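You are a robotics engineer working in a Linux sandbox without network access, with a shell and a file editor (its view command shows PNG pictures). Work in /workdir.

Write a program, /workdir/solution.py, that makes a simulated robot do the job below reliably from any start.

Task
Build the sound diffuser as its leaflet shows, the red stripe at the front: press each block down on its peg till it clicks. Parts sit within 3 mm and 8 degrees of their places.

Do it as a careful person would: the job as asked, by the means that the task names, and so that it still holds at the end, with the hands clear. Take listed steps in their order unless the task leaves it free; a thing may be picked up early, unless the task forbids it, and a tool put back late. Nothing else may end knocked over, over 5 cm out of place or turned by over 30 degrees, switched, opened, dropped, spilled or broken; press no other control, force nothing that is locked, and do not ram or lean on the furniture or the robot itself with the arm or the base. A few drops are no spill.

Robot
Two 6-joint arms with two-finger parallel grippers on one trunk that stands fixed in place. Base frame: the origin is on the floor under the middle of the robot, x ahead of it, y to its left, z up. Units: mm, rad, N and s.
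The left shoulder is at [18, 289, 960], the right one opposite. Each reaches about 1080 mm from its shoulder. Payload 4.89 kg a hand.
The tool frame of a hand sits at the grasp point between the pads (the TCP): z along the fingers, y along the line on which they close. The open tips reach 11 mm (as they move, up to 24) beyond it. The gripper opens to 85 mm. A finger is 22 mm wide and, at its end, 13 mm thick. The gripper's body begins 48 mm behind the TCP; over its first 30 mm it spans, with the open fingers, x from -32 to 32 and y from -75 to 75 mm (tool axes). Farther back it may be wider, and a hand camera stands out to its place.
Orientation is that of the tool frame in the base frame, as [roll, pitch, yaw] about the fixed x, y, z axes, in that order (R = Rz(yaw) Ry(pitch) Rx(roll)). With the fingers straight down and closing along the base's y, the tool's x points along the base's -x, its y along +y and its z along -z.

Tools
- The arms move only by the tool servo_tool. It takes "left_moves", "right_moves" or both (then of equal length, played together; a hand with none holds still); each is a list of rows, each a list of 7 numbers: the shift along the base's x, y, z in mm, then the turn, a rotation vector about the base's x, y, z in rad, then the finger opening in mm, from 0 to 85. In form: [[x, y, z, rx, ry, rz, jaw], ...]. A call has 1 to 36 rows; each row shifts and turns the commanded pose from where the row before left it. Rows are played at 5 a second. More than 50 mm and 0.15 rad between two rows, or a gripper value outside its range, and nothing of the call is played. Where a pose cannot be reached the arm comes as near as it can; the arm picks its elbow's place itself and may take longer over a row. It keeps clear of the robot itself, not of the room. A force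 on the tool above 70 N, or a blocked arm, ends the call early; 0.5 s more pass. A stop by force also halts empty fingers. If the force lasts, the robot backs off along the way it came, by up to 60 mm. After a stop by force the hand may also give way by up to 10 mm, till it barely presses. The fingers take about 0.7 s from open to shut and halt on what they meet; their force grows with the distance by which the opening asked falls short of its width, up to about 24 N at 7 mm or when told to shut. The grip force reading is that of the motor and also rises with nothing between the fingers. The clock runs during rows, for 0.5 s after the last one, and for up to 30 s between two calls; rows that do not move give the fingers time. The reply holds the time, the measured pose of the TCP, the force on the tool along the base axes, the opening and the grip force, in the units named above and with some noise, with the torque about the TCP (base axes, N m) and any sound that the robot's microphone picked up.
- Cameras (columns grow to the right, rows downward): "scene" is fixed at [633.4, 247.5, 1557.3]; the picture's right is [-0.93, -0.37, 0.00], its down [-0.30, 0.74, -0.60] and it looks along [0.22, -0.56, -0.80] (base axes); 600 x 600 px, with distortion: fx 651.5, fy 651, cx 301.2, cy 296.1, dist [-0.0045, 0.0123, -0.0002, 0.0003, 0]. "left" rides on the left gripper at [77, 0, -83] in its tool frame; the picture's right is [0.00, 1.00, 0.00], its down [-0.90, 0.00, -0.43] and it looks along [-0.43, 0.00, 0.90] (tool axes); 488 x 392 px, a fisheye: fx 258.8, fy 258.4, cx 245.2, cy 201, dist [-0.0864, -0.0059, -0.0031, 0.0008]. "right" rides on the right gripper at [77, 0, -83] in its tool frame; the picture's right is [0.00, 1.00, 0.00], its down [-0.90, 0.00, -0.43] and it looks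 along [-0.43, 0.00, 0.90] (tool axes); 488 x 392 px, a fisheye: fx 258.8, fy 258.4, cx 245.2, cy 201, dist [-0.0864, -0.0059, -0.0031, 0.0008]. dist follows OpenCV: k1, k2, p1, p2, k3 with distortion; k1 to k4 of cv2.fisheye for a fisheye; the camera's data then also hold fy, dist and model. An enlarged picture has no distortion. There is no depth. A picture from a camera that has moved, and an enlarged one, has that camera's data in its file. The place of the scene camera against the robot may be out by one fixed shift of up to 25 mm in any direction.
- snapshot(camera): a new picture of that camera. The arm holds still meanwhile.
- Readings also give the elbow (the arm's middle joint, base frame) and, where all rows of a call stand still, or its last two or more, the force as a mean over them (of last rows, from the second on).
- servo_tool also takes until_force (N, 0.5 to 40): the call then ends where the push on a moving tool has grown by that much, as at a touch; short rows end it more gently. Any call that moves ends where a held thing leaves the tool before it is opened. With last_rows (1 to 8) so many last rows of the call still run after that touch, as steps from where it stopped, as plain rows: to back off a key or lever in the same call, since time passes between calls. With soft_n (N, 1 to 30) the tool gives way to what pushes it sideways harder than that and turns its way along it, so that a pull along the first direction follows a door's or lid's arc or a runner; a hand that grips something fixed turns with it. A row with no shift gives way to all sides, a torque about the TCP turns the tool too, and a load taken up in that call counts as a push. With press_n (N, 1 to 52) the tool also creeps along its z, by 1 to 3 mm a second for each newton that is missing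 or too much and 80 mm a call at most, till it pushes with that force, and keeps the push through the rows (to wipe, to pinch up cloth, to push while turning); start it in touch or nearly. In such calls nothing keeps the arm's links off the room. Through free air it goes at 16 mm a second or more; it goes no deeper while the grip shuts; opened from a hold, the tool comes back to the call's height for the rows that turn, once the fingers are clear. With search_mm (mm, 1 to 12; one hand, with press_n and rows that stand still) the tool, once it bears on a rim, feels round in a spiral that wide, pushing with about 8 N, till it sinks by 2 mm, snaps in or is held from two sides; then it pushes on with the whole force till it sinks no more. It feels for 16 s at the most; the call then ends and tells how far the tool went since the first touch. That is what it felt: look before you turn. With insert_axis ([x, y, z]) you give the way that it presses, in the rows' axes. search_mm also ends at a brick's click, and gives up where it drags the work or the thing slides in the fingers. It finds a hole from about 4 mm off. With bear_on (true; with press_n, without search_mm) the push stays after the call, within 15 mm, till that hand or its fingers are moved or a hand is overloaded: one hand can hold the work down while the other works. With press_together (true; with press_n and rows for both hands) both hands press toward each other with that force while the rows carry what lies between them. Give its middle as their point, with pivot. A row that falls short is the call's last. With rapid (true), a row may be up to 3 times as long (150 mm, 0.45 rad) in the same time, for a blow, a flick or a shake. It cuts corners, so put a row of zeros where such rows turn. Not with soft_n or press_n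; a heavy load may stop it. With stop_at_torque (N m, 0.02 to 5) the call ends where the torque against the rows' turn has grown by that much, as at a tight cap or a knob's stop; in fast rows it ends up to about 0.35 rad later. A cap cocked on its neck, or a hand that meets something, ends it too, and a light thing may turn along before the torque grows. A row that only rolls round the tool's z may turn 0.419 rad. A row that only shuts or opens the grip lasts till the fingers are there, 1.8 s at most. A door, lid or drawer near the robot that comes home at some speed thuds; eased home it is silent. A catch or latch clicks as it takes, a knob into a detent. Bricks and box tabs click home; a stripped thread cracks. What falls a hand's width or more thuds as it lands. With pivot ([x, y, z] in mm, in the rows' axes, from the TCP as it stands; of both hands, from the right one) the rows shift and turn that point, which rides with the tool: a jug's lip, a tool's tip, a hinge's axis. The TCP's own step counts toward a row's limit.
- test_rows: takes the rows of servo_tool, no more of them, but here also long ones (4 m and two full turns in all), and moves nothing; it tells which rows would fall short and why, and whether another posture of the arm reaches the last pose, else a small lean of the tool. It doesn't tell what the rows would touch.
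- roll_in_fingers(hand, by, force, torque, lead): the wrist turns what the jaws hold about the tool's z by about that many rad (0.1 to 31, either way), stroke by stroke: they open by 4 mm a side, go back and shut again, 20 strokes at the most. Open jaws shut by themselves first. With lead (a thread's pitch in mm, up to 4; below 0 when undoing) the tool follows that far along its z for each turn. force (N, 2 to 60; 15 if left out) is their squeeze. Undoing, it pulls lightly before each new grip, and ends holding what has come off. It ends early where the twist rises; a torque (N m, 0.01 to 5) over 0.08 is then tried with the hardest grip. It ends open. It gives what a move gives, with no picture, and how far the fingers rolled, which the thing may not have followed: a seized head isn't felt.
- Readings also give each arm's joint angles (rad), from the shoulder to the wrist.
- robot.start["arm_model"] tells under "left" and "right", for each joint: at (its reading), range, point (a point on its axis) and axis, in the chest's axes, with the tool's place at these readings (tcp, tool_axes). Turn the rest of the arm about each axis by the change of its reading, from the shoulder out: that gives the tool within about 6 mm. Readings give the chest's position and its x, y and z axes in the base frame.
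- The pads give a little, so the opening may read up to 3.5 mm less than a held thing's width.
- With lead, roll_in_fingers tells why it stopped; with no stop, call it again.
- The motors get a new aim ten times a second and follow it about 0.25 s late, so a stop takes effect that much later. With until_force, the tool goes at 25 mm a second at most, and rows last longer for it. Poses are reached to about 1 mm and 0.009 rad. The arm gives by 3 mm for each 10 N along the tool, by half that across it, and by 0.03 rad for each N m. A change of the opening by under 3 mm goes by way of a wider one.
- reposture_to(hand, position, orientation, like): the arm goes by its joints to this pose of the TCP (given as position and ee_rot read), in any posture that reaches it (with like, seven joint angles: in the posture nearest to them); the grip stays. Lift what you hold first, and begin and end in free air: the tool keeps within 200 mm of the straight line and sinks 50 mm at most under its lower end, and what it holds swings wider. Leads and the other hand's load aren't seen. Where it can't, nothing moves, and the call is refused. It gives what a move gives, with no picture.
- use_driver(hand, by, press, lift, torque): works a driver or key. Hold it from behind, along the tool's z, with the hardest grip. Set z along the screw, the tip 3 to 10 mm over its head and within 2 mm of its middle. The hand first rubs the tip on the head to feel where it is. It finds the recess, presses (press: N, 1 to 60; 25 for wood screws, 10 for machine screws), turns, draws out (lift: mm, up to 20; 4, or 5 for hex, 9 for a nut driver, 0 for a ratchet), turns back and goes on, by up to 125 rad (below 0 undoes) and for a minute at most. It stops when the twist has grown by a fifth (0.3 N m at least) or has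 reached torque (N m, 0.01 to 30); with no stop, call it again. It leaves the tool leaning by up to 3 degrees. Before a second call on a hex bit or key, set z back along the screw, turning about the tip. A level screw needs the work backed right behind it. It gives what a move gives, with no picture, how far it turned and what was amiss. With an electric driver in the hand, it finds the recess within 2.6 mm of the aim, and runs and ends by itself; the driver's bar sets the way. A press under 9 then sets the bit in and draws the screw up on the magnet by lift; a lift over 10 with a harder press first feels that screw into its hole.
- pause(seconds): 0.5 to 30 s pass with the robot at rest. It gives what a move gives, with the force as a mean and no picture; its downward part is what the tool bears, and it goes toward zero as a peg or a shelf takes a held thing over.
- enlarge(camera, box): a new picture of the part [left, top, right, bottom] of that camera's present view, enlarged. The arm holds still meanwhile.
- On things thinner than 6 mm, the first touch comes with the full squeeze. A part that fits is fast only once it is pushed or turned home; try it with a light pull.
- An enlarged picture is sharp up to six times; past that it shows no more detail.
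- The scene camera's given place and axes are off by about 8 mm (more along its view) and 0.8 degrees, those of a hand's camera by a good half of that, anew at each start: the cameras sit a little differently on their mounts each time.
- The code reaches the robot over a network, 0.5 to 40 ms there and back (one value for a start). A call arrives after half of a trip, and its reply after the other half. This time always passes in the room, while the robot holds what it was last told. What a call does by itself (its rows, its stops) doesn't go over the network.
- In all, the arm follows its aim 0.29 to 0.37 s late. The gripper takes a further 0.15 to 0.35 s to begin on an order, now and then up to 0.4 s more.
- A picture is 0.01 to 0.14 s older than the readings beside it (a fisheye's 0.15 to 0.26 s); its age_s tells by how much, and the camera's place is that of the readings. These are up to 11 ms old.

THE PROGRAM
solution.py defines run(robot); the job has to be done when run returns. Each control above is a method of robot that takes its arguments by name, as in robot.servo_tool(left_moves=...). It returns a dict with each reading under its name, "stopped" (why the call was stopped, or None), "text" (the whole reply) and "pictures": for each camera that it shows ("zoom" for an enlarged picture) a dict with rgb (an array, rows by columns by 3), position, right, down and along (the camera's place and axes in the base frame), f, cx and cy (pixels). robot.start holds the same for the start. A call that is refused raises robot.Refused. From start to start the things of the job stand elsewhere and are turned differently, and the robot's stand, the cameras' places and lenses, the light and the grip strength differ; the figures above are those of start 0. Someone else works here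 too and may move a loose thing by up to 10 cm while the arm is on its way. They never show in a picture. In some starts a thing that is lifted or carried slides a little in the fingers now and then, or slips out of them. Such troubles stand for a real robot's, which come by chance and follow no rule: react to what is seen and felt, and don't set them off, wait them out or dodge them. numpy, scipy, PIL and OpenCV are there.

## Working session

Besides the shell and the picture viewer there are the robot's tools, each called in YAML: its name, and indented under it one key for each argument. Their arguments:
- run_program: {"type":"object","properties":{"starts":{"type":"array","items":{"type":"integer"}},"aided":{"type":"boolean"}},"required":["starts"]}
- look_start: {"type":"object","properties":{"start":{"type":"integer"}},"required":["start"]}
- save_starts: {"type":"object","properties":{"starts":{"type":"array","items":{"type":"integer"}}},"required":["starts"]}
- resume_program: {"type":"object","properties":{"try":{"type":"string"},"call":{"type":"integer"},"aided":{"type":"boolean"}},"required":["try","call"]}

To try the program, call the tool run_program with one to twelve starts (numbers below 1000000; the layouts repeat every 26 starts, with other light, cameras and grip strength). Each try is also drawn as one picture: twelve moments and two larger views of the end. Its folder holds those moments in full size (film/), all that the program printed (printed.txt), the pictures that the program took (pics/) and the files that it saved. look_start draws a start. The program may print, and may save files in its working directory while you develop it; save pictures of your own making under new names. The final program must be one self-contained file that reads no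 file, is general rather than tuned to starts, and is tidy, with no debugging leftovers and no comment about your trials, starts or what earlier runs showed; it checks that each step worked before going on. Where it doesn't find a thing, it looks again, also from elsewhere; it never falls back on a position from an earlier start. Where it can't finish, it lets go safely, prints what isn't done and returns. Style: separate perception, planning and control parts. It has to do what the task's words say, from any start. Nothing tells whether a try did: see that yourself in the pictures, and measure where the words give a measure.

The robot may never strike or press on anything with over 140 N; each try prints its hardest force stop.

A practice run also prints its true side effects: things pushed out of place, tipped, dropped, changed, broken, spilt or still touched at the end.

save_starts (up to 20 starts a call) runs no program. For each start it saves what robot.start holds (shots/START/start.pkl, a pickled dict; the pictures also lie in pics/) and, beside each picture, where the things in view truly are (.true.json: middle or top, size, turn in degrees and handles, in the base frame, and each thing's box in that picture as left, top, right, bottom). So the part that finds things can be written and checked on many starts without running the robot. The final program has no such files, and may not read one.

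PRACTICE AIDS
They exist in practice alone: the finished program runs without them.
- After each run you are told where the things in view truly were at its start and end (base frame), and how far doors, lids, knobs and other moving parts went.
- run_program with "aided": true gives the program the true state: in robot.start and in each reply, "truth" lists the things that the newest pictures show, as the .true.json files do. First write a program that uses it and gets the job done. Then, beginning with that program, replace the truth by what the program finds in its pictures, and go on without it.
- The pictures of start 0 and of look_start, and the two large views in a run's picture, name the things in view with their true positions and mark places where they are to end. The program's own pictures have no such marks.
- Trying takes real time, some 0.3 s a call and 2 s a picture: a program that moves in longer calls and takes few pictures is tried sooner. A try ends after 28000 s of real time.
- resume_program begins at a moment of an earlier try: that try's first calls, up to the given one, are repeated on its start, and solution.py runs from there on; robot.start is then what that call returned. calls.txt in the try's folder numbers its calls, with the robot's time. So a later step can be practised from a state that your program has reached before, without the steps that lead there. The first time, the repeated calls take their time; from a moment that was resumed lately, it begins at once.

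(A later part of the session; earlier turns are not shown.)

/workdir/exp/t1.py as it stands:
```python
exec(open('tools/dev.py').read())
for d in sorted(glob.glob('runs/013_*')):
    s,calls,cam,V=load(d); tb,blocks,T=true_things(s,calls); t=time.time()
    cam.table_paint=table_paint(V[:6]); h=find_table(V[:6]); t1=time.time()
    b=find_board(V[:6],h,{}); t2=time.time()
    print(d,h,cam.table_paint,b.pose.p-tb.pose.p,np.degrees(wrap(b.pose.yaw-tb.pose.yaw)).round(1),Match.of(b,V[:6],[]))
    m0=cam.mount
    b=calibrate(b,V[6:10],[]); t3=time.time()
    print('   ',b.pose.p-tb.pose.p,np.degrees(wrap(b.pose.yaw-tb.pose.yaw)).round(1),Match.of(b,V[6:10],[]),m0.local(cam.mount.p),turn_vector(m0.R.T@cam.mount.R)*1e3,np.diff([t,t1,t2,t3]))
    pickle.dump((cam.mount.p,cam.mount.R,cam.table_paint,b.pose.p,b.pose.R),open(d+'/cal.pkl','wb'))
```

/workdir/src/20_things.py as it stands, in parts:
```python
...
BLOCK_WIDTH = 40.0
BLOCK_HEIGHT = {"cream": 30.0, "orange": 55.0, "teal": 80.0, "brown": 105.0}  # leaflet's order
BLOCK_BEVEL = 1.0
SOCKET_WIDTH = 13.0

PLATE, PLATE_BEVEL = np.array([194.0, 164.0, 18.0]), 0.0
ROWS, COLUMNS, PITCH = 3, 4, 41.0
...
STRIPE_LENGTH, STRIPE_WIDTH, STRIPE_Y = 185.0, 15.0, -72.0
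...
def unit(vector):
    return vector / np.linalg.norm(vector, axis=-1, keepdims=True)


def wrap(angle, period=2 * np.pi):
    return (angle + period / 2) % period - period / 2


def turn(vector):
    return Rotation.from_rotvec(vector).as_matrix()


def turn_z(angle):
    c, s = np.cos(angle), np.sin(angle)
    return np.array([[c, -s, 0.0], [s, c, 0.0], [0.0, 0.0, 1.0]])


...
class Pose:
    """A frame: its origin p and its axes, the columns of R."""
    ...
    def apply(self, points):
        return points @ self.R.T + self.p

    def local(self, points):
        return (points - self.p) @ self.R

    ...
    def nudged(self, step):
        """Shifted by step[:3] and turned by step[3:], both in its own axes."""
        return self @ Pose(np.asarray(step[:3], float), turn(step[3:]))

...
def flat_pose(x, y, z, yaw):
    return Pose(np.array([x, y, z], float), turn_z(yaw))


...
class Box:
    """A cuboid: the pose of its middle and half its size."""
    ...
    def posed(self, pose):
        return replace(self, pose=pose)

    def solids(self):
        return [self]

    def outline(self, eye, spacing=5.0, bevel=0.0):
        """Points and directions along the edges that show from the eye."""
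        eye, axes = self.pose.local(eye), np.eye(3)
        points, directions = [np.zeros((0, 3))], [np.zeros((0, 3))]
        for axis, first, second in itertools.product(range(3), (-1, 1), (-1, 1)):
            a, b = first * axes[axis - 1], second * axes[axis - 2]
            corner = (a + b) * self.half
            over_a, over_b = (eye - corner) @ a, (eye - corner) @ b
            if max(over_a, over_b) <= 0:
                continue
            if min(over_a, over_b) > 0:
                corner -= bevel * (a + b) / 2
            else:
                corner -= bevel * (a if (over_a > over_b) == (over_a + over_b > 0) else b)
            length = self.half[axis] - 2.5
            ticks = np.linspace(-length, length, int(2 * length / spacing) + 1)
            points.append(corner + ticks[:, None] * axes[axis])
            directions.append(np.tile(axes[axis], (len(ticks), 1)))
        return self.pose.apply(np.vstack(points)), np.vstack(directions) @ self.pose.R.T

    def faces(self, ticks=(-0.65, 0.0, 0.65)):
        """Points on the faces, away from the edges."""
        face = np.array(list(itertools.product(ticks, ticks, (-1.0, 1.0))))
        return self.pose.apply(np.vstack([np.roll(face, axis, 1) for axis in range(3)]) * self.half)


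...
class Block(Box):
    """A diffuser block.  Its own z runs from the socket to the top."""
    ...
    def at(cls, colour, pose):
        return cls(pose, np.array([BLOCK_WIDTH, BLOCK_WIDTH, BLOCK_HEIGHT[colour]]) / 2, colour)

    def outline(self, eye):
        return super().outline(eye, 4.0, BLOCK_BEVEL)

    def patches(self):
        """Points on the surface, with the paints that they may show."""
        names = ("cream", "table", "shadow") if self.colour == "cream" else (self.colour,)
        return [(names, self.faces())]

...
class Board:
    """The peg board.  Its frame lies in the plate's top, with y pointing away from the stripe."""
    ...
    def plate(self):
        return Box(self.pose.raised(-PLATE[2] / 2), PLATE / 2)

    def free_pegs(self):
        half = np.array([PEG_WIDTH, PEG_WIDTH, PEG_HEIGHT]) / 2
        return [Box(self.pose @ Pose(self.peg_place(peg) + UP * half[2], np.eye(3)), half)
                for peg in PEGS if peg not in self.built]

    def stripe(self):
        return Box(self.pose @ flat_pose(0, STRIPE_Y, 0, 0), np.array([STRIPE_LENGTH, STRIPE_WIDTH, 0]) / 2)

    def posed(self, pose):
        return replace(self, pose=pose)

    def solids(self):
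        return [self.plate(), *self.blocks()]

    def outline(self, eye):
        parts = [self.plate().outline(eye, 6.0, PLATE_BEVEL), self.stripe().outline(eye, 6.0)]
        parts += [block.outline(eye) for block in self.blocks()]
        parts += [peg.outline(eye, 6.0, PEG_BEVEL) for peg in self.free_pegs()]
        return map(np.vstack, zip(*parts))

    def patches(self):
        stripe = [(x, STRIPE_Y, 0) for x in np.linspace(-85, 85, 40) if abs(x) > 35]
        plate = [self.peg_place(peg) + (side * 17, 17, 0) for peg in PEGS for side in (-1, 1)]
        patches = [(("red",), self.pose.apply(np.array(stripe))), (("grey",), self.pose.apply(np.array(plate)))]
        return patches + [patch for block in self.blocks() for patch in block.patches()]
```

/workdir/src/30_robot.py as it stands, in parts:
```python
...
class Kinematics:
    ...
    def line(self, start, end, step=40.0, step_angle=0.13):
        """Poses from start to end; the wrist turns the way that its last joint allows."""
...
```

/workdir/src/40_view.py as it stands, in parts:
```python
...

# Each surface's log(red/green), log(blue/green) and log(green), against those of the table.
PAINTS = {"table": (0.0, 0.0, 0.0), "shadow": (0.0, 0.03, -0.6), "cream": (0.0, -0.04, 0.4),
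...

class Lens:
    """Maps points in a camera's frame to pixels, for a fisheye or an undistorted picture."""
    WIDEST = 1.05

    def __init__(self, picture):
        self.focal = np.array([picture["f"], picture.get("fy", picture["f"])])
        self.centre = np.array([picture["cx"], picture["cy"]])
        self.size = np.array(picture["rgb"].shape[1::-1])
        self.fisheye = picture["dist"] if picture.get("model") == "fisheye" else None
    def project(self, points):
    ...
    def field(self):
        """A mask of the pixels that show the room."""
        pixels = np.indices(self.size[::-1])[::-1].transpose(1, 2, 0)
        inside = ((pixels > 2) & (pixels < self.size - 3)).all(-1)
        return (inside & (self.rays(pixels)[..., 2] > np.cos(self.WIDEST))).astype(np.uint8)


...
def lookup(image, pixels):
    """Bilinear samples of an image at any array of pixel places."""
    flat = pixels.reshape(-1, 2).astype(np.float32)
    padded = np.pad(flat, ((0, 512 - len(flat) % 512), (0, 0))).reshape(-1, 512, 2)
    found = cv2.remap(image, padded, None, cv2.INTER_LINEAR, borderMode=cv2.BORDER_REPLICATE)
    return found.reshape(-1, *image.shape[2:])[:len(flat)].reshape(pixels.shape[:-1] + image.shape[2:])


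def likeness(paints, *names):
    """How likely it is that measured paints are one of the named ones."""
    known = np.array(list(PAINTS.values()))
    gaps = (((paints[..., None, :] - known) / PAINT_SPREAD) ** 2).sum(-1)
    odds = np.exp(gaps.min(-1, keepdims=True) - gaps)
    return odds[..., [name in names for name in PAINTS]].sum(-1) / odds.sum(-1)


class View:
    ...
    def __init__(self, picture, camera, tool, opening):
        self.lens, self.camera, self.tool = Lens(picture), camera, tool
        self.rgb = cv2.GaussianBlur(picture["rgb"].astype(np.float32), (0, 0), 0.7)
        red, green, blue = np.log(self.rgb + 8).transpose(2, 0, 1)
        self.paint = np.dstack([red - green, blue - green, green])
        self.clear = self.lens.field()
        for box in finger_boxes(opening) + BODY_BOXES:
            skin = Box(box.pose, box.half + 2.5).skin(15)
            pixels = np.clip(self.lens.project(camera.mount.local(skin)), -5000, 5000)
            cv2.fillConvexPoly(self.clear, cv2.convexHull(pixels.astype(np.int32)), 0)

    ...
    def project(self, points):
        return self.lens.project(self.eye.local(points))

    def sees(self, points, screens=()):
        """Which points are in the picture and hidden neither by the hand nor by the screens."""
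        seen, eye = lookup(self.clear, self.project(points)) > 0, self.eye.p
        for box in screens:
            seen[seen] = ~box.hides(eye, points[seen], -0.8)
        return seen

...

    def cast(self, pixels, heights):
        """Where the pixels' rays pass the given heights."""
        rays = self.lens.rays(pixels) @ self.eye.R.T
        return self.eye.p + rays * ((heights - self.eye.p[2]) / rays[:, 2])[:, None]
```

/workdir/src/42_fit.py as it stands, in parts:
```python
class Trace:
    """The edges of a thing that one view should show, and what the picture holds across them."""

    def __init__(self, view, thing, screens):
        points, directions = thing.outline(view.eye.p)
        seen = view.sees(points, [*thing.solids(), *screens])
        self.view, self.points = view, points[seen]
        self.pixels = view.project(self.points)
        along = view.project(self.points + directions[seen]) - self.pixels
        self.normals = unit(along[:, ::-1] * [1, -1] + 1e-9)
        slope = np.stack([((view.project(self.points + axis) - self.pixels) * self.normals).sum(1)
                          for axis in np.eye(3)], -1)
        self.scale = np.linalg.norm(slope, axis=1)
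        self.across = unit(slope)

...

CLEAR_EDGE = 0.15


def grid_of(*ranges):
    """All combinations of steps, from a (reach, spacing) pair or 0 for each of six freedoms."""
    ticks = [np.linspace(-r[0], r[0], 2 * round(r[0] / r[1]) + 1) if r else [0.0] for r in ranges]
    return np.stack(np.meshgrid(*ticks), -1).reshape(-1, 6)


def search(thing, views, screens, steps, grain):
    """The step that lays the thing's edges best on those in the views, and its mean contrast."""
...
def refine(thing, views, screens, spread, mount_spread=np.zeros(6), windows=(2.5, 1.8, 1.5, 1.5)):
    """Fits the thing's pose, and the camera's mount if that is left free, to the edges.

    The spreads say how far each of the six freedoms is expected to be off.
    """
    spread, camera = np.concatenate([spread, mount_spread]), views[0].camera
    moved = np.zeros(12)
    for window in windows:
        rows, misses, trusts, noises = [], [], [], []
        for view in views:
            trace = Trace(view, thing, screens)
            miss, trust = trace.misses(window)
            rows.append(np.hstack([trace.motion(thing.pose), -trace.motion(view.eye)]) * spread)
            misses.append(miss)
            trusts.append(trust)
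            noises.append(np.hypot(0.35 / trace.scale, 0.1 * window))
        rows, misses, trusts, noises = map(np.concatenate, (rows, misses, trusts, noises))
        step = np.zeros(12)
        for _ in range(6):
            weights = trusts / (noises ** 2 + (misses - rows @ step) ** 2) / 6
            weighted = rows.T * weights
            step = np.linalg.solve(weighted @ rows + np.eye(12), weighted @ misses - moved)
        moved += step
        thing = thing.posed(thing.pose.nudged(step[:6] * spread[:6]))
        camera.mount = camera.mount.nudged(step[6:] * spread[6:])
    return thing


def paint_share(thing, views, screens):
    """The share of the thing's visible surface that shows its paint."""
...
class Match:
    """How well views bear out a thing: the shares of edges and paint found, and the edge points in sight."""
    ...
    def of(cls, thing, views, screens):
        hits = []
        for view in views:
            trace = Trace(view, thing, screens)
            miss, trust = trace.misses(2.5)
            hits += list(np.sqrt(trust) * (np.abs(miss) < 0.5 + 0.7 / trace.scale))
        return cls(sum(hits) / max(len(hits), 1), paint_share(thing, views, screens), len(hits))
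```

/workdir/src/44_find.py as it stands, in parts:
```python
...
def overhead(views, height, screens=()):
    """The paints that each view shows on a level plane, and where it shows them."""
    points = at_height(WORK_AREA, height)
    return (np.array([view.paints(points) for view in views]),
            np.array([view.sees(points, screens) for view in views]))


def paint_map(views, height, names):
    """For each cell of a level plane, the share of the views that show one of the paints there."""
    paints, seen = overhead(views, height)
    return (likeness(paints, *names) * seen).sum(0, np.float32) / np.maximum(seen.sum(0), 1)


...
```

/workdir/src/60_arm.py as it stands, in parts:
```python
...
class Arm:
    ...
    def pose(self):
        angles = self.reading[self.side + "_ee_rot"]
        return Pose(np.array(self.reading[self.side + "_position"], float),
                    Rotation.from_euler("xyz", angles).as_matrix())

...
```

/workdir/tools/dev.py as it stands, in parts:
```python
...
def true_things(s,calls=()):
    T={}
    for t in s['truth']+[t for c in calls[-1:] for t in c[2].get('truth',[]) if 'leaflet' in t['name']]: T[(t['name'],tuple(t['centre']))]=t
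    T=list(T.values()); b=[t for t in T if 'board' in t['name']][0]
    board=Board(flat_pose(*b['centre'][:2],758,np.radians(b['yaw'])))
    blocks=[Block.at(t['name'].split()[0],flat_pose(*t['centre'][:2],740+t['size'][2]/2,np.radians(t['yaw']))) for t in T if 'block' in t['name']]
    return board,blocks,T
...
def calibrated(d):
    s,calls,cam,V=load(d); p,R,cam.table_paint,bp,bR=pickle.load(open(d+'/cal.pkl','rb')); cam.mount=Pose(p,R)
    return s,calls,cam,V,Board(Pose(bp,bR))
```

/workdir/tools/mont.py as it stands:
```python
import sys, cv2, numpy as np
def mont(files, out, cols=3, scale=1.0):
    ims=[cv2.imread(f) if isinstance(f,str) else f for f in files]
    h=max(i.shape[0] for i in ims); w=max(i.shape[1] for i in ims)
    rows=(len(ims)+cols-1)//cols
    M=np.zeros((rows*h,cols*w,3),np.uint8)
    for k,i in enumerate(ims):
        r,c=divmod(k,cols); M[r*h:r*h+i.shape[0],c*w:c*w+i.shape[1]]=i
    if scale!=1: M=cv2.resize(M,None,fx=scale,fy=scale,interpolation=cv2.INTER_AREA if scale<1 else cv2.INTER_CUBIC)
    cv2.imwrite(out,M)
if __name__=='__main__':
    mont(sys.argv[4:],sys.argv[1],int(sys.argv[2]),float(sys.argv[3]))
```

```bash
cd /workdir && python3 - <<'E'
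s=open('src/20_things.py').read()
a=s.index('    def outline(self, eye, spacing'); b=s.index('    def faces(')
s=s[:a]+'''    def outline(self, eye, spacing=5.0, bevel=0.0):
        """Points on the edges that show from the eye, their directions and their haziness in mm."""
        eye, axes = self.pose.local(eye), np.eye(3)
        rows = [np.zeros((0, 7))]
        for axis, first, second in itertools.product(range(3), (-1, 1), (-1, 1)):
            a, b = first * axes[axis - 1], second * axes[axis - 2]
            corner = (a + b) * self.half
            over_a, over_b = (eye - corner) @ a, (eye - corner) @ b
            if max(over_a, over_b) <= 0:
                continue
            if min(over_a, over_b) > 0:
                corner, haze = corner - bevel * (a + b) / 2, bevel
            else:
                corner, haze = corner - bevel * (a if (over_a > over_b) == (over_a + over_b > 0) else b), 0.0
            length = self.half[axis] - 2.5
            ticks = np.linspace(-length, length, int(2 * length / spacing) + 1)
            rows.append(np.array([*corner, *axes[axis], haze]) + ticks[:, None] * np.eye(7)[axis])
        rows = np.vstack(rows)
        return self.pose.apply(rows[:, :3]), rows[:, 3:6] @ self.pose.R.T, rows[:, 6]

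'''+s[b:]
s=s.replace("return map(np.vstack, zip(*parts))","return map(np.concatenate, zip(*parts))").replace("18.0]), 0.0","18.0]), 1.2")
open('src/20_things.py','w').write(s)
s=open('src/42_fit.py').read()
s=s.replace("points, directions = thing.outline","points, directions, haze = thing.outline").replace("self.view, self.points = view, points[seen]","self.view, self.points, self.haze = view, points[seen], haze[seen]")
s=s.replace("np.hypot(0.35 / trace.scale, 0.1 * window))","np.hypot(0.35 / trace.scale, 0.1 * window) + trace.haze)").replace("< 0.5 + 0.7 / trace.scale","< 0.5 + 0.7 / trace.scale + trace.haze / 2")
s=s.replace("CLEAR_EDGE = 0.15\n\n\n","").replace("class Trace:","CLEAR_EDGE = 0.15\n\n\nclass Trace:")
open('src/42_fit.py','w').write(s)
E
cat > /tmp/a.py <<'E'
exec(open('tools/dev.py').read())
s,calls,cam,V,b=calibrated('runs/013_start0'); views=V[:6]
ims=[]
for c,h in BLOCK_HEIGHT.items():
    if c!='cream': m=paint_map(views,b.table+h,(c,))
    else:
        paints, seen = overhead(views, b.table+h)
        wooden = likeness(paints, "cream", "table", "shadow") * seen
        m=(paints[..., 2] * wooden).sum(0) / (wooden.sum(0) + 0.01)+.4
    ims.append(cv2.cvtColor((np.clip(m,0,1)*255).astype('uint8')[::-1,::-1].copy(),cv2.COLOR_GRAY2BGR))
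mont(ims,'view/a.png',2,2)
E
python3 /tmp/a.py
```

```text
(no output)
```

View /workdir/view/a.png

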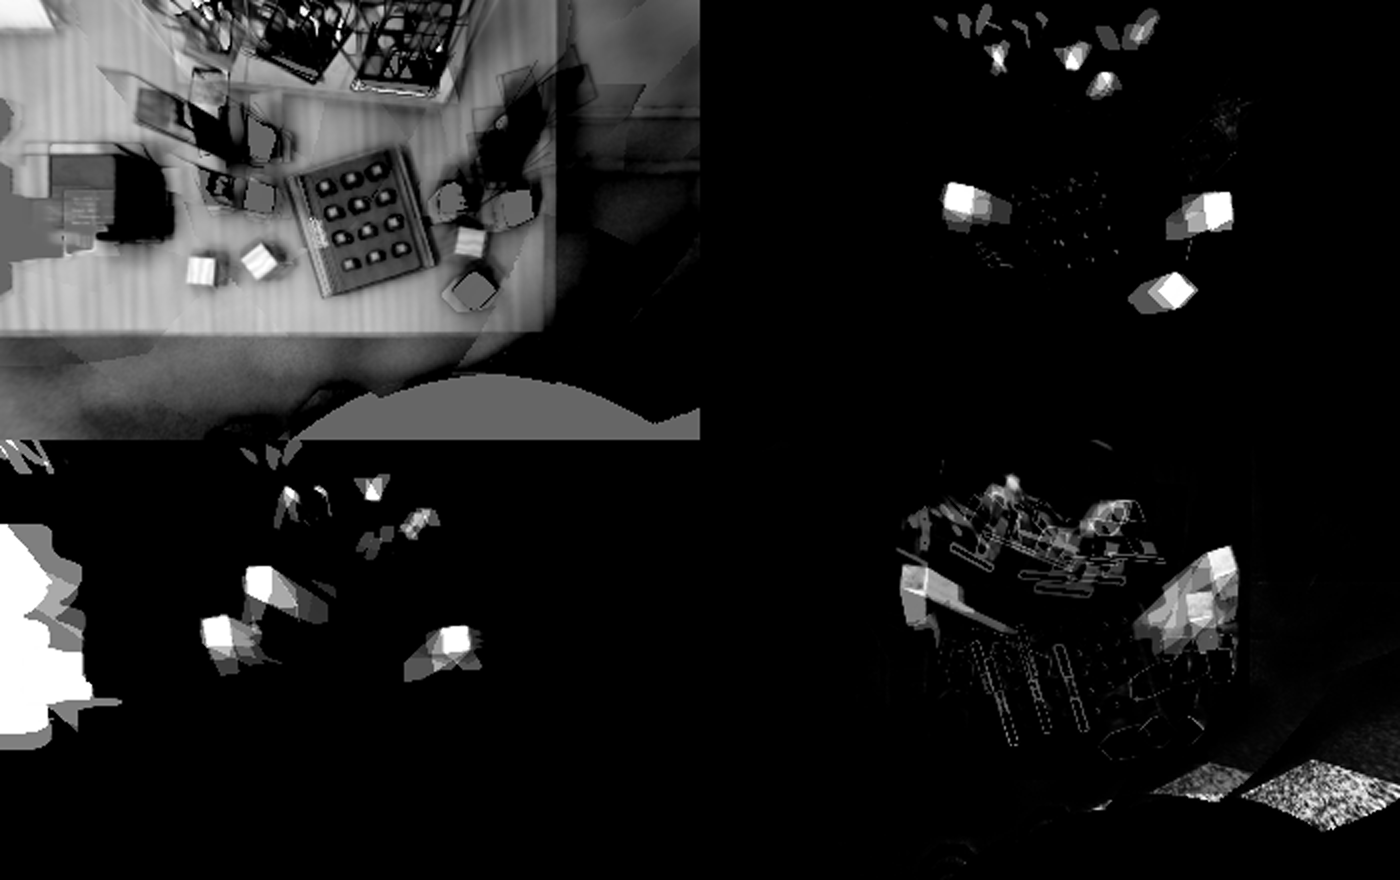

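```bash
cd /workdir && python3 exp/t1.py | awk 'NR%2==0' | cut -c1-60; cat > /tmp/a.py <<'E'
exec(open('tools/dev.py').read())
import collections
S=collections.defaultdict(list)
for d in sorted(glob.glob('runs/013_*')):
    s,calls,cam,V,b=calibrated(d); tb,blocks,T=true_things(s,calls)
    f=[t for t in T if 'feeder' in t['name']][0]; F=Box(flat_pose(*f['centre'],np.radians(f['yaw'])),np.array(f['size'])/2)
    scr=[*blocks,b.plate(),F]; fat=[Box(o.pose,o.half+4) for o in scr]
    g=np.stack(np.meshgrid(np.arange(660,960,12.),np.arange(-520,0,12.),[740.]),-1).reshape(-1,3)
    for v in V[:6]:
        S['table']+=list(v.paints(g[v.sees(g,fat)]))
        for k in blocks: P=k.faces(); S[k.colour]+=list(v.paints(P[v.sees(P,[k]+[o for o in fat if o.pose is not k.pose])]))
        for (n,),P in b.patches(): S[n]+=list(v.paints(P[v.sees(P,fat[:12]+b.free_pegs())]))
        P=F.faces(); S['feeder']+=list(v.paints(P[v.sees(P,[F]+fat[:12])]))
col=dict(table=(0,160,160),cream=(255,0,255),orange=(0,128,255),teal=(160,160,0),brown=(0,0,0),red=(0,0,255),grey=(140,140,140),feeder=(255,0,0))
im=np.full((600,1500,3),255,np.uint8)
for n,X in S.items():
    for x in np.array(X)[np.random.permutation(len(X))[:2500]]:
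        cv2.circle(im,(int(250+x[0]*220),int(150-x[2]*180)),1,col[n],-1); cv2.circle(im,(int(750+x[1]*400),int(150-x[2]*180)),1,col[n],-1); cv2.circle(im,(int(1240+x[0]*240),int(300-x[1]*500)),1,col[n],-1)
for x in (250,750,1240): cv2.line(im,(x,0),(x,600),(200,200,200))
for l in (0,-1,-2): cv2.line(im,(0,150-l*180),(1000,150-l*180),(200,200,200))
cv2.imwrite('view/a.png',im)
for n,X in S.items():
    X=np.array(X); print(n,*[np.median(X[(X[:,2]>=a)&(X[:,2]<=c)],0) for a,c in np.percentile(X[:,2],[[0,15],[35,65],[85,100]])])
E
python3 /tmp/a.py
```

```text
    [-0.24 -0.62  0.47] -0.0 M(0.86 0.96 1714) [-6.45 -2.52 
    [0.65 0.72 1.1 ] -1.4 M(0.86 0.96 1803) [ 6.16  4.72 13.
    [-0.16 -0.51  0.28] -0.5 M(0.86 0.97 1710) [5.94 0.61 2.
    [-0.61  0.52  0.39] -0.3 M(0.87 0.97 1708) [-0.52  2.56 
    [-0.13  0.38  0.79] -0.1 M(0.88 0.94 1746) [ 0.71 -3.34 
    [-0.42  0.07 -1.51] -0.2 M(0.87 0.96 1746) [-4.88 -0.76 
    [0.5  0.25 0.17] -0.5 M(0.86 0.97 1729) [ 3.75 -1.42 -1.
    [-0.06 -0.3   0.47] 0.0 M(0.86 0.99 1752) [-1.24 -1.63  
table [ 0.03 -0.02 -0.26] [ 0.01 -0.02  0.12] [-0.   -0.    0.32]
cream [ 0.09 -0.16 -0.52] [ 0.03 -0.1   0.08] [-0.01 -0.04  0.56]
orange [ 0.5  -0.4  -0.94] [ 0.49 -0.4  -0.42] [ 0.44 -0.28 -0.04]
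teal [-0.47  0.09 -0.84] [-0.64  0.17 -0.28] [-0.67  0.21  0.12]
brown [ 0.21 -0.07 -1.32] [ 0.18 -0.03 -0.91] [ 0.11  0.02 -0.43]
red [ 1.02  0.07 -1.  ] [ 1.04  0.09 -0.72] [ 0.93  0.12 -0.54]
grey [-0.1   0.2  -0.59] [-0.12  0.22 -0.27] [-0.12  0.21 -0.08]
feeder [-0.08  0.12 -1.22] [-0.14  0.23 -0.35] [-0.12  0.21  0.56]
```

View /workdir/view/a.png

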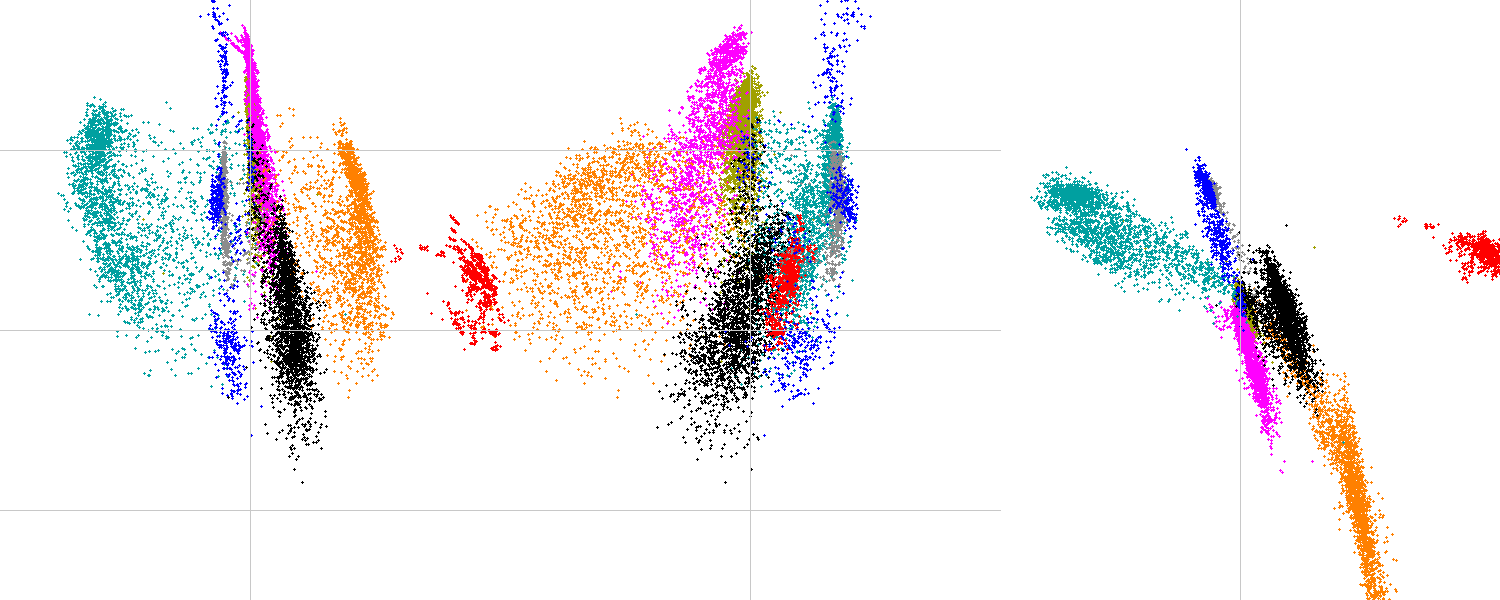

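```bash
cd /workdir && python3 - <<'E'
s=open('src/40_view.py').read()
a=s.index("# Each surface's"); b=s.index('class Lens')
s=s[:a]+'''# A paint is a surface's redness, blueness and brightness, on log scales, against the table's.
PAINTS = {"table": (0.0, 0.0, 0.0), "shadow": (0.02, -0.02, -0.6), "cream": (-0.01, -0.1, 0.3),
          "orange": (0.35, -0.38, -0.45), "teal": (-0.48, 0.17, -0.3), "brown": (0.16, -0.02, -0.9),
          "grey": (-0.05, 0.21, -0.5), "red": (1.0, 0.1, -0.75), "white": (-0.05, 0.2, 0.6)}
PAINT_SPREAD = np.array([0.06, 0.13, 0.55])


'''+s[b:]
s=s.replace("np.dstack([red - green, blue - green, green])","np.dstack([red - green + (blue - green) / 3, blue - green, green])")
open('src/40_view.py','w').write(s)
E
cat > src/44_find.py <<'E'
CELL = 3.0
WORK_AREA = np.stack(np.meshgrid(np.arange(480, 1140, CELL), np.arange(-750, 300, CELL), indexing="ij"), -1)
ON_TABLE = np.array([4.0, 4.0, 0.0, 0.0, 0.0, 0.08])


def at_height(places, height):
    return np.concatenate([places, np.full_like(places[..., :1], height)], -1)


def paint_map(views, height, names):
    """For each cell of a level plane, the share of the views that show one of the paints there."""
    points = at_height(WORK_AREA, height)
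    seen = np.array([view.sees(points) for view in views])
    shown = np.array([lookup(view.likeness(*names), view.project(points)) for view in views])
    return (shown * seen).sum(0) / np.maximum(seen.sum(0), 1)


def cream_map(views, height):
    """Cream has the table's own tint, so it is mapped by its brightness."""
    points = at_height(WORK_AREA, height)
    seen = np.array([view.sees(points) for view in views])
    light = np.array([view.paints(points)[..., 2] for view in views]).clip(-0.4, 0.9)
    wooden = paint_map(views, height, WOODEN)
    return 2 * wooden * (light * seen).sum(0) / np.maximum(seen.sum(0), 1)


def rectangles(image, size, yaws, floor, most):
    """Places and turns at which a rectangle of this size stands out best from its rim in a map."""
    cells = int(np.hypot(*size) / 2 / CELL) + 4
    offsets = (np.indices((2 * cells + 1,) * 2).transpose(1, 2, 0) - cells) * CELL
    fits = []
    for yaw in yaws:
        excess = (np.abs(offsets @ turn_z(yaw)[:2, :2]) - np.asarray(size) / 2).max(-1)
        inner, rim = excess < -1, (excess > 1) & (excess < 9)
        fits.append(cv2.filter2D(image.astype(np.float32), -1, inner / inner.sum() - rim / rim.sum()))
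    best, turns, found = np.max(fits, 0), yaws[np.argmax(fits, 0)], []
    while best.max() > floor and len(found) < most:
        cell = np.unravel_index(best.argmax(), best.shape)
        found.append((WORK_AREA[cell], turns[cell]))
        best[np.linalg.norm(WORK_AREA - WORK_AREA[cell], axis=-1) < 30] = floor
    return found


def table_paint(views):
    """The table's paint, which fills most of the middle of the survey's pictures."""
    return np.median(np.vstack([view.paint[40:200:4, 120:370:4].reshape(-1, 3) for view in views]), 0)


def find_table(views):
    """The table's height, from the level on which the views agree about the red stripe."""
    def agreement(table):
        points = at_height(WORK_AREA[::2, ::2], table + PLATE[2])
        red = np.array([lookup(view.likeness("red"), view.project(points)) for view in views])
        return (red.sum(0) ** 2).sum() / (red ** 2).sum().clip(1)

    rough = max(np.arange(640.0, 850.0, 12.0), key=agreement)
    return max(rough + np.arange(-8.0, 9.0, 2.0), key=agreement)


def track(thing, views, screens, reach=8.0, reach_angle=0.1):
    """Fits a thing that stands within reach of where it was, and tells how well it matches."""
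    grain = max(reach / 7, 1.0)
    steps = grid_of((reach, grain), (reach, grain), 0, 0, 0, (reach_angle, reach_angle / 5))
    thing = refine(search(thing, views, screens, steps, grain)[0], views, screens, ON_TABLE)
    return thing, Match.of(thing, views, screens)


def find_board(views, table, built, screens=()):
    """The board anywhere in the views, or None."""
    height = table + PLATE[2]
    bands = rectangles(paint_map(views, height, ("red",)), (STRIPE_LENGTH, STRIPE_WIDTH),
                       np.arange(0, np.pi, 0.04), 0.08, 4)
    guesses = [Board(flat_pose(*place, height, yaw + side) @ flat_pose(0, -STRIPE_Y, 0, 0), built)
               for place, yaw in bands for side in (0, np.pi)]
    guesses.sort(key=lambda guess: -paint_share(guess, views, screens))
    tries = [track(guess, views, screens, 14.0, 0.08) for guess in guesses[:2]]
    board, match = max(tries, key=lambda t: t[1].paint + t[1].edges, default=(None, None))
    return board if board and match.paint > 0.5 else None


def calibrate(board, views, screens):
    """Fits the camera's mount and the board's pose together to close views of the board."""
    spread = np.array([8.0, 8.0, 8.0, 0.0, 0.0, 0.05, 5.0, 5.0, 5.0, 0.008, 0.008, 0.008])
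    steps = grid_of((21, 3), (21, 3), (24, 6), 0, 0, (0.05, 0.025))
    sightings = []
    for view in views:
        alone = search(board, [view], screens, steps, 3.0)[0]
        alone = refine(alone, [view], screens, np.array([4, 4, 6, 0.01, 0.01, 0.03]), windows=(5, 4, 3, 2))
        sightings.append(view.project(alone.plate().corners()))
    camera, mount = views[0].camera, views[0].camera.mount

    def adopt(step):
        camera.mount = mount.nudged(step[6:] * spread[6:])
        return board.posed(board.pose.nudged(step[:6] * spread[:6]))

    def misses(step):
        corners = adopt(step).plate().corners()
        return np.concatenate([step] + [(view.project(corners) - seen).ravel() / 2
                                        for view, seen in zip(views, sightings)])

    rough = adopt(least_squares(misses, np.zeros(12), loss="soft_l1").x)
    return refine(rough, views, screens, spread[:6], spread[6:], windows=(3, 2.2, 1.8, 1.5, 1.2, 1.2))


def find_standing(views, table, screens):
    """Every block that stands on the table, with its match."""
    found = []
    for colour, height in BLOCK_HEIGHT.items():
        top = table + height
        image = cream_map(views, top) if colour == "cream" else paint_map(views, top, (colour,))
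        for place, yaw in rectangles(image, (BLOCK_WIDTH,) * 2, np.arange(9) * np.pi / 18, 0.2, 6):
            guess = Block.at(colour, flat_pose(*place, table + height / 2, yaw))
            found.append(track(guess, views, screens, 8.0, 0.25))
    return found


E
python3 - <<'E'
s=open('/workdir/src/40_view.py').read()
s=s.replace('''    def cast(self''','''    def likeness(self, *names):
        """The picture as a map of the likeness to the named paints."""
        if names not in self.maps:
            self.maps[names] = likeness(self.paint - self.camera.table_paint, *names).astype(np.float32)
        return self.maps[names]

    def cast(self''').replace("self.clear = self.lens.field()","self.maps = {}\n        self.clear = self.lens.field()")
open('/workdir/src/40_view.py','w').write(s)
s=open('/workdir/src/20_things.py').read()
s=s.replace('''        names = ("cream", "table", "shadow") if self.colour == "cream" else (self.colour,)
        return [(names, self.faces())]''','''        return [(WOODEN if self.colour == "cream" else (self.colour,), self.faces())]''').replace('SOCKET_WIDTH = 13.0','SOCKET_WIDTH = 13.0\nWOODEN = ("cream", "table", "shadow")')
open('/workdir/src/20_things.py','w').write(s)
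E
cat > exp/t2.py <<'E'
exec(open('tools/dev.py').read())
for d in sorted(glob.glob('runs/013_*')):
    s,calls,cam,V,b=calibrated(d); tb,blocks,T=true_things(s,calls); t=time.time()
    F=find_standing(V[:6],b.table,b.solids()); got=set(); L=[]; fa=[]
    for k,m in F:
        o=min(blocks,key=lambda o:np.linalg.norm(o.pose.p-k.pose.p)+100*(o.colour!=k.colour)); e=k.pose.p-o.pose.p
        if np.linalg.norm(e)<6: got.add(id(o)); L.append([*e[:2],np.degrees(wrap(k.pose.yaw-o.pose.yaw,np.pi/2)),m.edges,m.paint])
        else: fa.append((round(m.edges*min(m.paint,.8)/.8,2),k.colour,k.pose.p[:2].round(),m))
    L=np.array(L); print(d[9:],'%.0fs'%(time.time()-t),'missed',[(o.colour,o.pose.p) for o in blocks if id(o) not in got],abs(L[:,:3]).max(0),L[:,3:].min(0),len(fa),sorted(fa,key=lambda f:-f[0])[0])
E
python3 exp/t1.py | awk 'NR%2==0' | cut -c1-60; python3 exp/t2.py
```

```text
    [-0.25 -0.62  0.45] -0.1 M(0.86 0.94 1714) [-6.42 -2.5  
    [0.67 0.73 1.12] -1.4 M(0.86 0.94 1803) [ 6.23  4.67 12.
    [-0.15 -0.5   0.31] -0.5 M(0.86 0.96 1710) [5.89 0.62 2.
    [-0.61  0.52  0.39] -0.3 M(0.87 0.95 1708) [-0.52  2.56 
    [-0.13  0.38  0.79] -0.1 M(0.88 0.93 1746) [ 0.71 -3.34 
    [-0.42  0.07 -1.51] -0.2 M(0.87 0.94 1746) [-4.88 -0.76 
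    [0.5  0.25 0.17] -0.5 M(0.86 0.95 1729) [ 3.75 -1.42 -1.
    [-0.06 -0.3   0.47] 0.0 M(0.86 0.97 1752) [-1.24 -1.63  
start0 13s missed [] [1.89 1.6  1.51] [0.82 0.66] 12 (np.float64(0.45), 'cream', array([944., 108.]), M(0.45 0.81 216))
start10 13s missed [] [4.45 3.13 4.24] [0.58 0.7 ] 12 (np.float64(0.37), 'cream', array([613., 205.]), M(0.37 0.98 156))
start14 13s missed [] [1.33 1.67 2.64] [0.74 0.6 ] 12 (np.float64(0.53), 'cream', array([618., 295.]), M(0.57 0.75 147))
start2 13s missed [] [1.24 1.   1.16] [0.79 0.79] 12 (np.float64(0.57), 'cream', array([617., 294.]), M(0.61 0.75 163))
start21 14s missed [] [1.31 1.64 1.12] [0.8  0.71] 12 (np.float64(0.52), 'cream', array([617., 294.]), M(0.52 0.79 138))
start24 12s missed [] [1.44 1.33 1.04] [0.82 0.83] 12 (np.float64(0.41), 'cream', array([ 654., -164.]), M(0.41 0.97 225))
start4 12s missed [] [1.66 1.7  0.84] [0.81 0.76] 12 (np.float64(0.45), 'cream', array([ 844., -515.]), M(0.45 0.98 284))
start7 12s missed [] [2.43 2.13 2.56] [0.85 0.73] 12 (np.float64(0.38), 'cream', array([666., 301.]), M(0.38 0.90 174))
```

```bash
cd /workdir && python3 - <<'E'
s=open('src/44_find.py').read()
s=s.replace('''def calibrate(board, views, screens):
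    """Fits the camera's mount and the board's pose together to close views of the board."""''','''def calibrate(board, views, survey, screens):
    """Fits the camera's mount and the board's pose together to close views and the survey's."""''')
s=s.replace("return refine(rough, views, screens, spread[:6], spread[6:], windows=(3, 2.2, 1.8, 1.5, 1.2, 1.2))","return refine(rough, views + survey, screens, spread[:6], spread[6:], windows=(4, 3, 3, 2.2, 2.2, 1.8, 1.5, 1.5))")
open('src/44_find.py','w').write(s)
E
sed -i 's/calibrate(b,V\[6:10\],\[\])/calibrate(b,V[6:10],V[:6],[])/' exp/t1.py; python3 exp/t1.py | awk 'NR%2==0' | cut -c1-100; python3 exp/t2.py | cut -c1-90
```

```text
    [-0.25 -0.68  0.74] 0.1 M(0.86 0.94 1714) [-6.67 -3.14  4.36] [ 5.64  3.68 -5.42] [2.59 3.15 3.0
    [0.57 0.69 0.79] -0.5 M(0.86 0.94 1803) [ 3.07  3.58 13.08] [4.72 0.98 0.48] [2.1  2.79 2.64]
    [-0.18 -0.6   0.27] -0.2 M(0.86 0.96 1710) [4.38 0.4  3.16] [-3.51  6.55  0.4 ] [1.78 3.07 3.01]
    [-0.68  0.52  0.53] -0.2 M(0.88 0.95 1708) [-1.41  2.8  -3.7 ] [-2.41 -2.64 -0.16] [2.52 2.77 2.
    [-0.16  0.24 -0.27] 0.1 M(0.89 0.93 1746) [-0.85 -3.3   5.89] [-1.33  5.59 -2.07] [2.2  2.95 2.8
    [-0.44  0.01 -1.26] -0.3 M(0.88 0.94 1784) [-4.58 -2.04 -2.86] [-8.66  0.06  0.06] [2.6  3.12 2.
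    [0.37 0.26 0.16] -0.5 M(0.89 0.95 1730) [ 3.84 -3.01 -1.12] [-3.87  4.21 -2.17] [2.62 3.09 2.71]
    [-0.1  -0.22 -0.01] 0.3 M(0.86 0.97 1752) [-3.21 -2.18  7.57] [-6.55 10.32 10.37] [2.59 3.   2.9
start0 13s missed [] [1.33 1.27 1.38] [0.8  0.67] 12 (np.float64(0.44), 'cream', array([94
start10 12s missed [] [0.94 0.96 1.32] [0.81 0.81] 12 (np.float64(0.39), 'cream', array([ 
start14 12s missed [] [0.87 1.13 1.35] [0.84 0.6 ] 12 (np.float64(0.54), 'cream', array([6
start2 12s missed [] [1.1  0.85 1.45] [0.75 0.8 ] 12 (np.float64(0.52), 'cream', array([61
start21 12s missed [] [0.8  1.08 0.79] [0.81 0.71] 12 (np.float64(0.54), 'cream', array([6
start24 12s missed [] [1.14 1.29 1.03] [0.82 0.84] 12 (np.float64(0.39), 'brown', array([ 
start4 13s missed [] [1.39 1.35 0.9 ] [0.82 0.76] 12 (np.float64(0.48), 'cream', array([ 8
start7 10s missed [] [1.38 1.35 2.1 ] [0.83 0.73] 12 (np.float64(0.39), 'cream', array([66
```

```bash
cd /workdir && cat > src/46_leaflet.py <<'E'
def dark_quads(view):
    """The corners, in the picture, of dark four-sided figures on a light ground."""
    light = view.paint[..., 2] - view.camera.table_paint[2]
    for level in (-0.4, -0.2, 0.0):
        contours, _ = cv2.findContours((light < level).astype(np.uint8), cv2.RETR_LIST, cv2.CHAIN_APPROX_NONE)
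        for contour in contours:
            if cv2.contourArea(contour) < 1200 or not view.clear[contour[:, 0, 1], contour[:, 0, 0]].all():
                continue
            rays = view.lens.rays(contour[:, 0])
            flat = (rays[:, :2] / rays[:, 2:]).astype(np.float32)
            quad = cv2.approxPolyDP(flat, 0.02 * cv2.arcLength(flat, True), True)[:, 0]
            if len(quad) == 4 and abs(cv2.contourArea(quad) / cv2.contourArea(flat) - 1) < 0.08:
                yield quad if cv2.contourArea(quad, True) < 0 else quad[::-1]


E
cat > /tmp/a.py <<'E'
exec(open('tools/dev.py').read())
ims=[]
for d in sorted(glob.glob('runs/013_*')):
    s,calls,cam,V,b=calibrated(d); tb,blocks,T=true_things(s,calls); lf=[t for t in T if t['name']=='diffuser leaflet'][0]; n=[]
    for i,v in enumerate(V):
        if i in (6,7,8,9): continue
        k=0
        for q in dark_quads(v):
            H=cv2.getPerspectiveTransform(np.float32([[0,160],[160,160],[160,0],[0,0]]),q)
            g=cv2.perspectiveTransform(np.indices((160,160))[::-1].transpose(1,2,0).astype('f'),H)
            im=lookup(v.rgb,v.lens.project(np.dstack([g,np.ones((160,160))])*100)); pa=lookup(v.paint,v.lens.project(np.dstack([g,np.ones((160,160))])*100))-cam.table_paint
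            if likeness(pa,'teal').mean()>.08 and likeness(pa,'orange').mean()>.08:
                if not k: ims.append(im[...,::-1].astype('uint8'))
                k+=1
        n.append(k)
    print(d[9:],n,lf['centre'],lf['yaw'])
mont(ims[:45],'view/a.png',9)
E
python3 /tmp/a.py
```

```text
start0 [0, 0, 0, 0, 2, 3, 3, 3] [1115.0, -179.0, 873.0] -96.0
start10 [0, 0, 0, 0, 0, 0, 3, 3] [1161.0, -197.0, 873.0] -91.0
start14 [0, 0, 2, 0, 3, 3, 3, 3] [1118.0, -258.0, 873.0] -100.0
start2 [0, 0, 0, 0, 2, 2, 1, 0] [1091.0, -304.0, 873.0] -104.0
start21 [0, 0, 2, 0, 3, 3, 3, 3] [1111.0, -232.0, 873.0] -98.0
start24 [0, 0, 0, 0, 0, 0, 3, 3] [1184.0, -246.0, 873.0] -97.0
start4 [0, 0, 0, 0, 0, 0, 0, 0] [1187.0, -296.0, 873.0] -92.0
start7 [0, 0, 0, 0, 2, 2, 2, 2] [1187.0, -345.0, 873.0] -82.0
```

View /workdir/view/a.png

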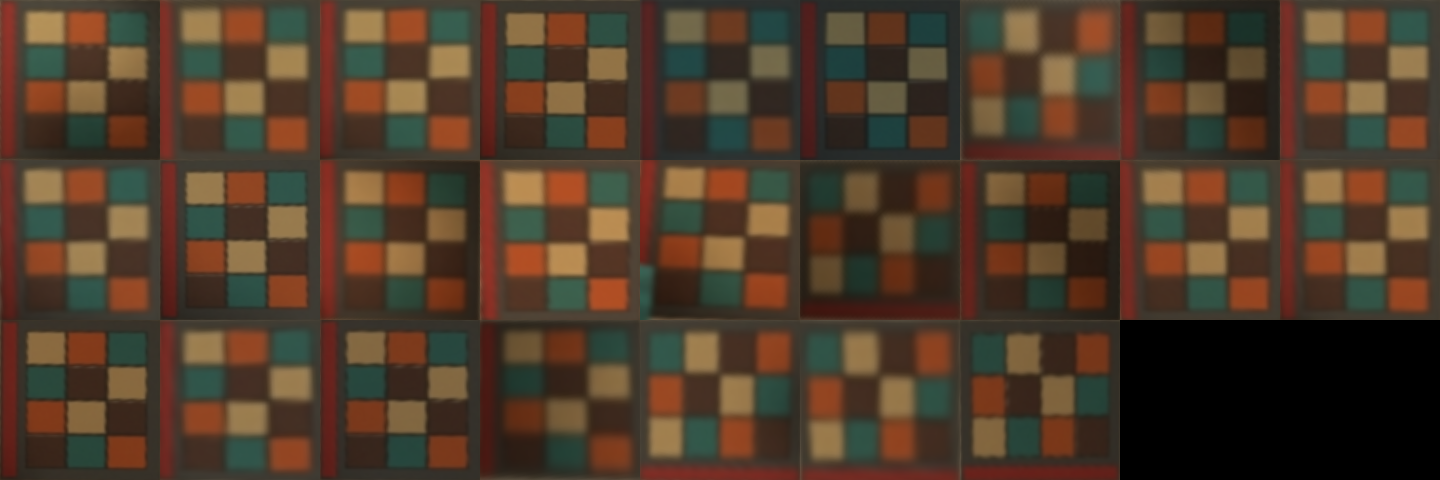

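```bash
cd /workdir && cat > /tmp/a.py <<'E'
exec(open('tools/dev.py').read())
ims=[]
for d in sorted(glob.glob('runs/013_*')):
    s,calls,cam,V,b=calibrated(d); tb,blocks,T=true_things(s,calls); lf=[t for t in T if t['name']=='diffuser leaflet'][0]
    F=flat_pose(*lf['centre'][:2],740,np.radians(lf['yaw']))@flat_pose(0,-96.5,0,0)
    for tilt in (np.radians(63),):
        S=F@Pose(np.zeros(3),turn([tilt,0,0]))
        g=np.indices((330,460))[::-1].transpose(1,2,0)*[1,-1]+[-230,315]; P=S.apply(at_height(g.astype(float),0))
        if d[-2:] in ('14','21','t4'): ims+=[(lookup(v.rgb,v.project(P))*v.sees(P)[...,None])[...,::-1].astype('uint8') for v in (V[4],V[5],V[10])]
    rays=[]
    for v in V[:6]+V[10:]:
        for q in dark_quads(v):
            r=unit(np.c_[q,np.ones(4)])@v.eye.R.T; o=S.local(v.eye.p); rl=r@S.R; X=o-rl*(o[2]/rl[:,2:])
            m=X.mean(0)
            if abs(m[0]-140)<30 and abs(m[1]-60)<35:
                k=np.argsort(np.arctan2(*(X-m)[:,1::-1].T)); rays.append((o,rl[k])); break
    if len(rays)>2:
        print(d[9:],len(rays),*[np.linalg.solve(sum(np.eye(3)-np.outer(r[i],r[i]) for o,r in rays),sum((np.eye(3)-np.outer(r[i],r[i]))@o for o,r in rays)).round(1) for i in range(4)])
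mont(ims,'view/a.png',3)
E
python3 /tmp/a.py
```

```text
start0 4 [67.7 19.3  1.1] [187.3  20.9   3.1] [185.9 119.1  -1.1] [ 67.4 118.   -5.8]
start14 5 [67.2 18.7  0.2] [185.7  18.8  -0.7] [185.2 118.1  -7. ] [ 69.3 118.3  -1.7]
start2 3 [68.5 18.8  1.4] [186.3  23.9   6.7] [184.6 118.7  -4.1] [ 66.2 116.9  -4.8]
start21 5 [67.5 17.9  1.1] [185.5  17.8   1.2] [184.8 117.8  -3.3] [ 68.5 117.7  -1.7]
start7 4 [66.6 19.   2.5] [183.9  19.8   5.4] [182.2 115.5   1.4] [ 68.7 116.9  -1.1]
```

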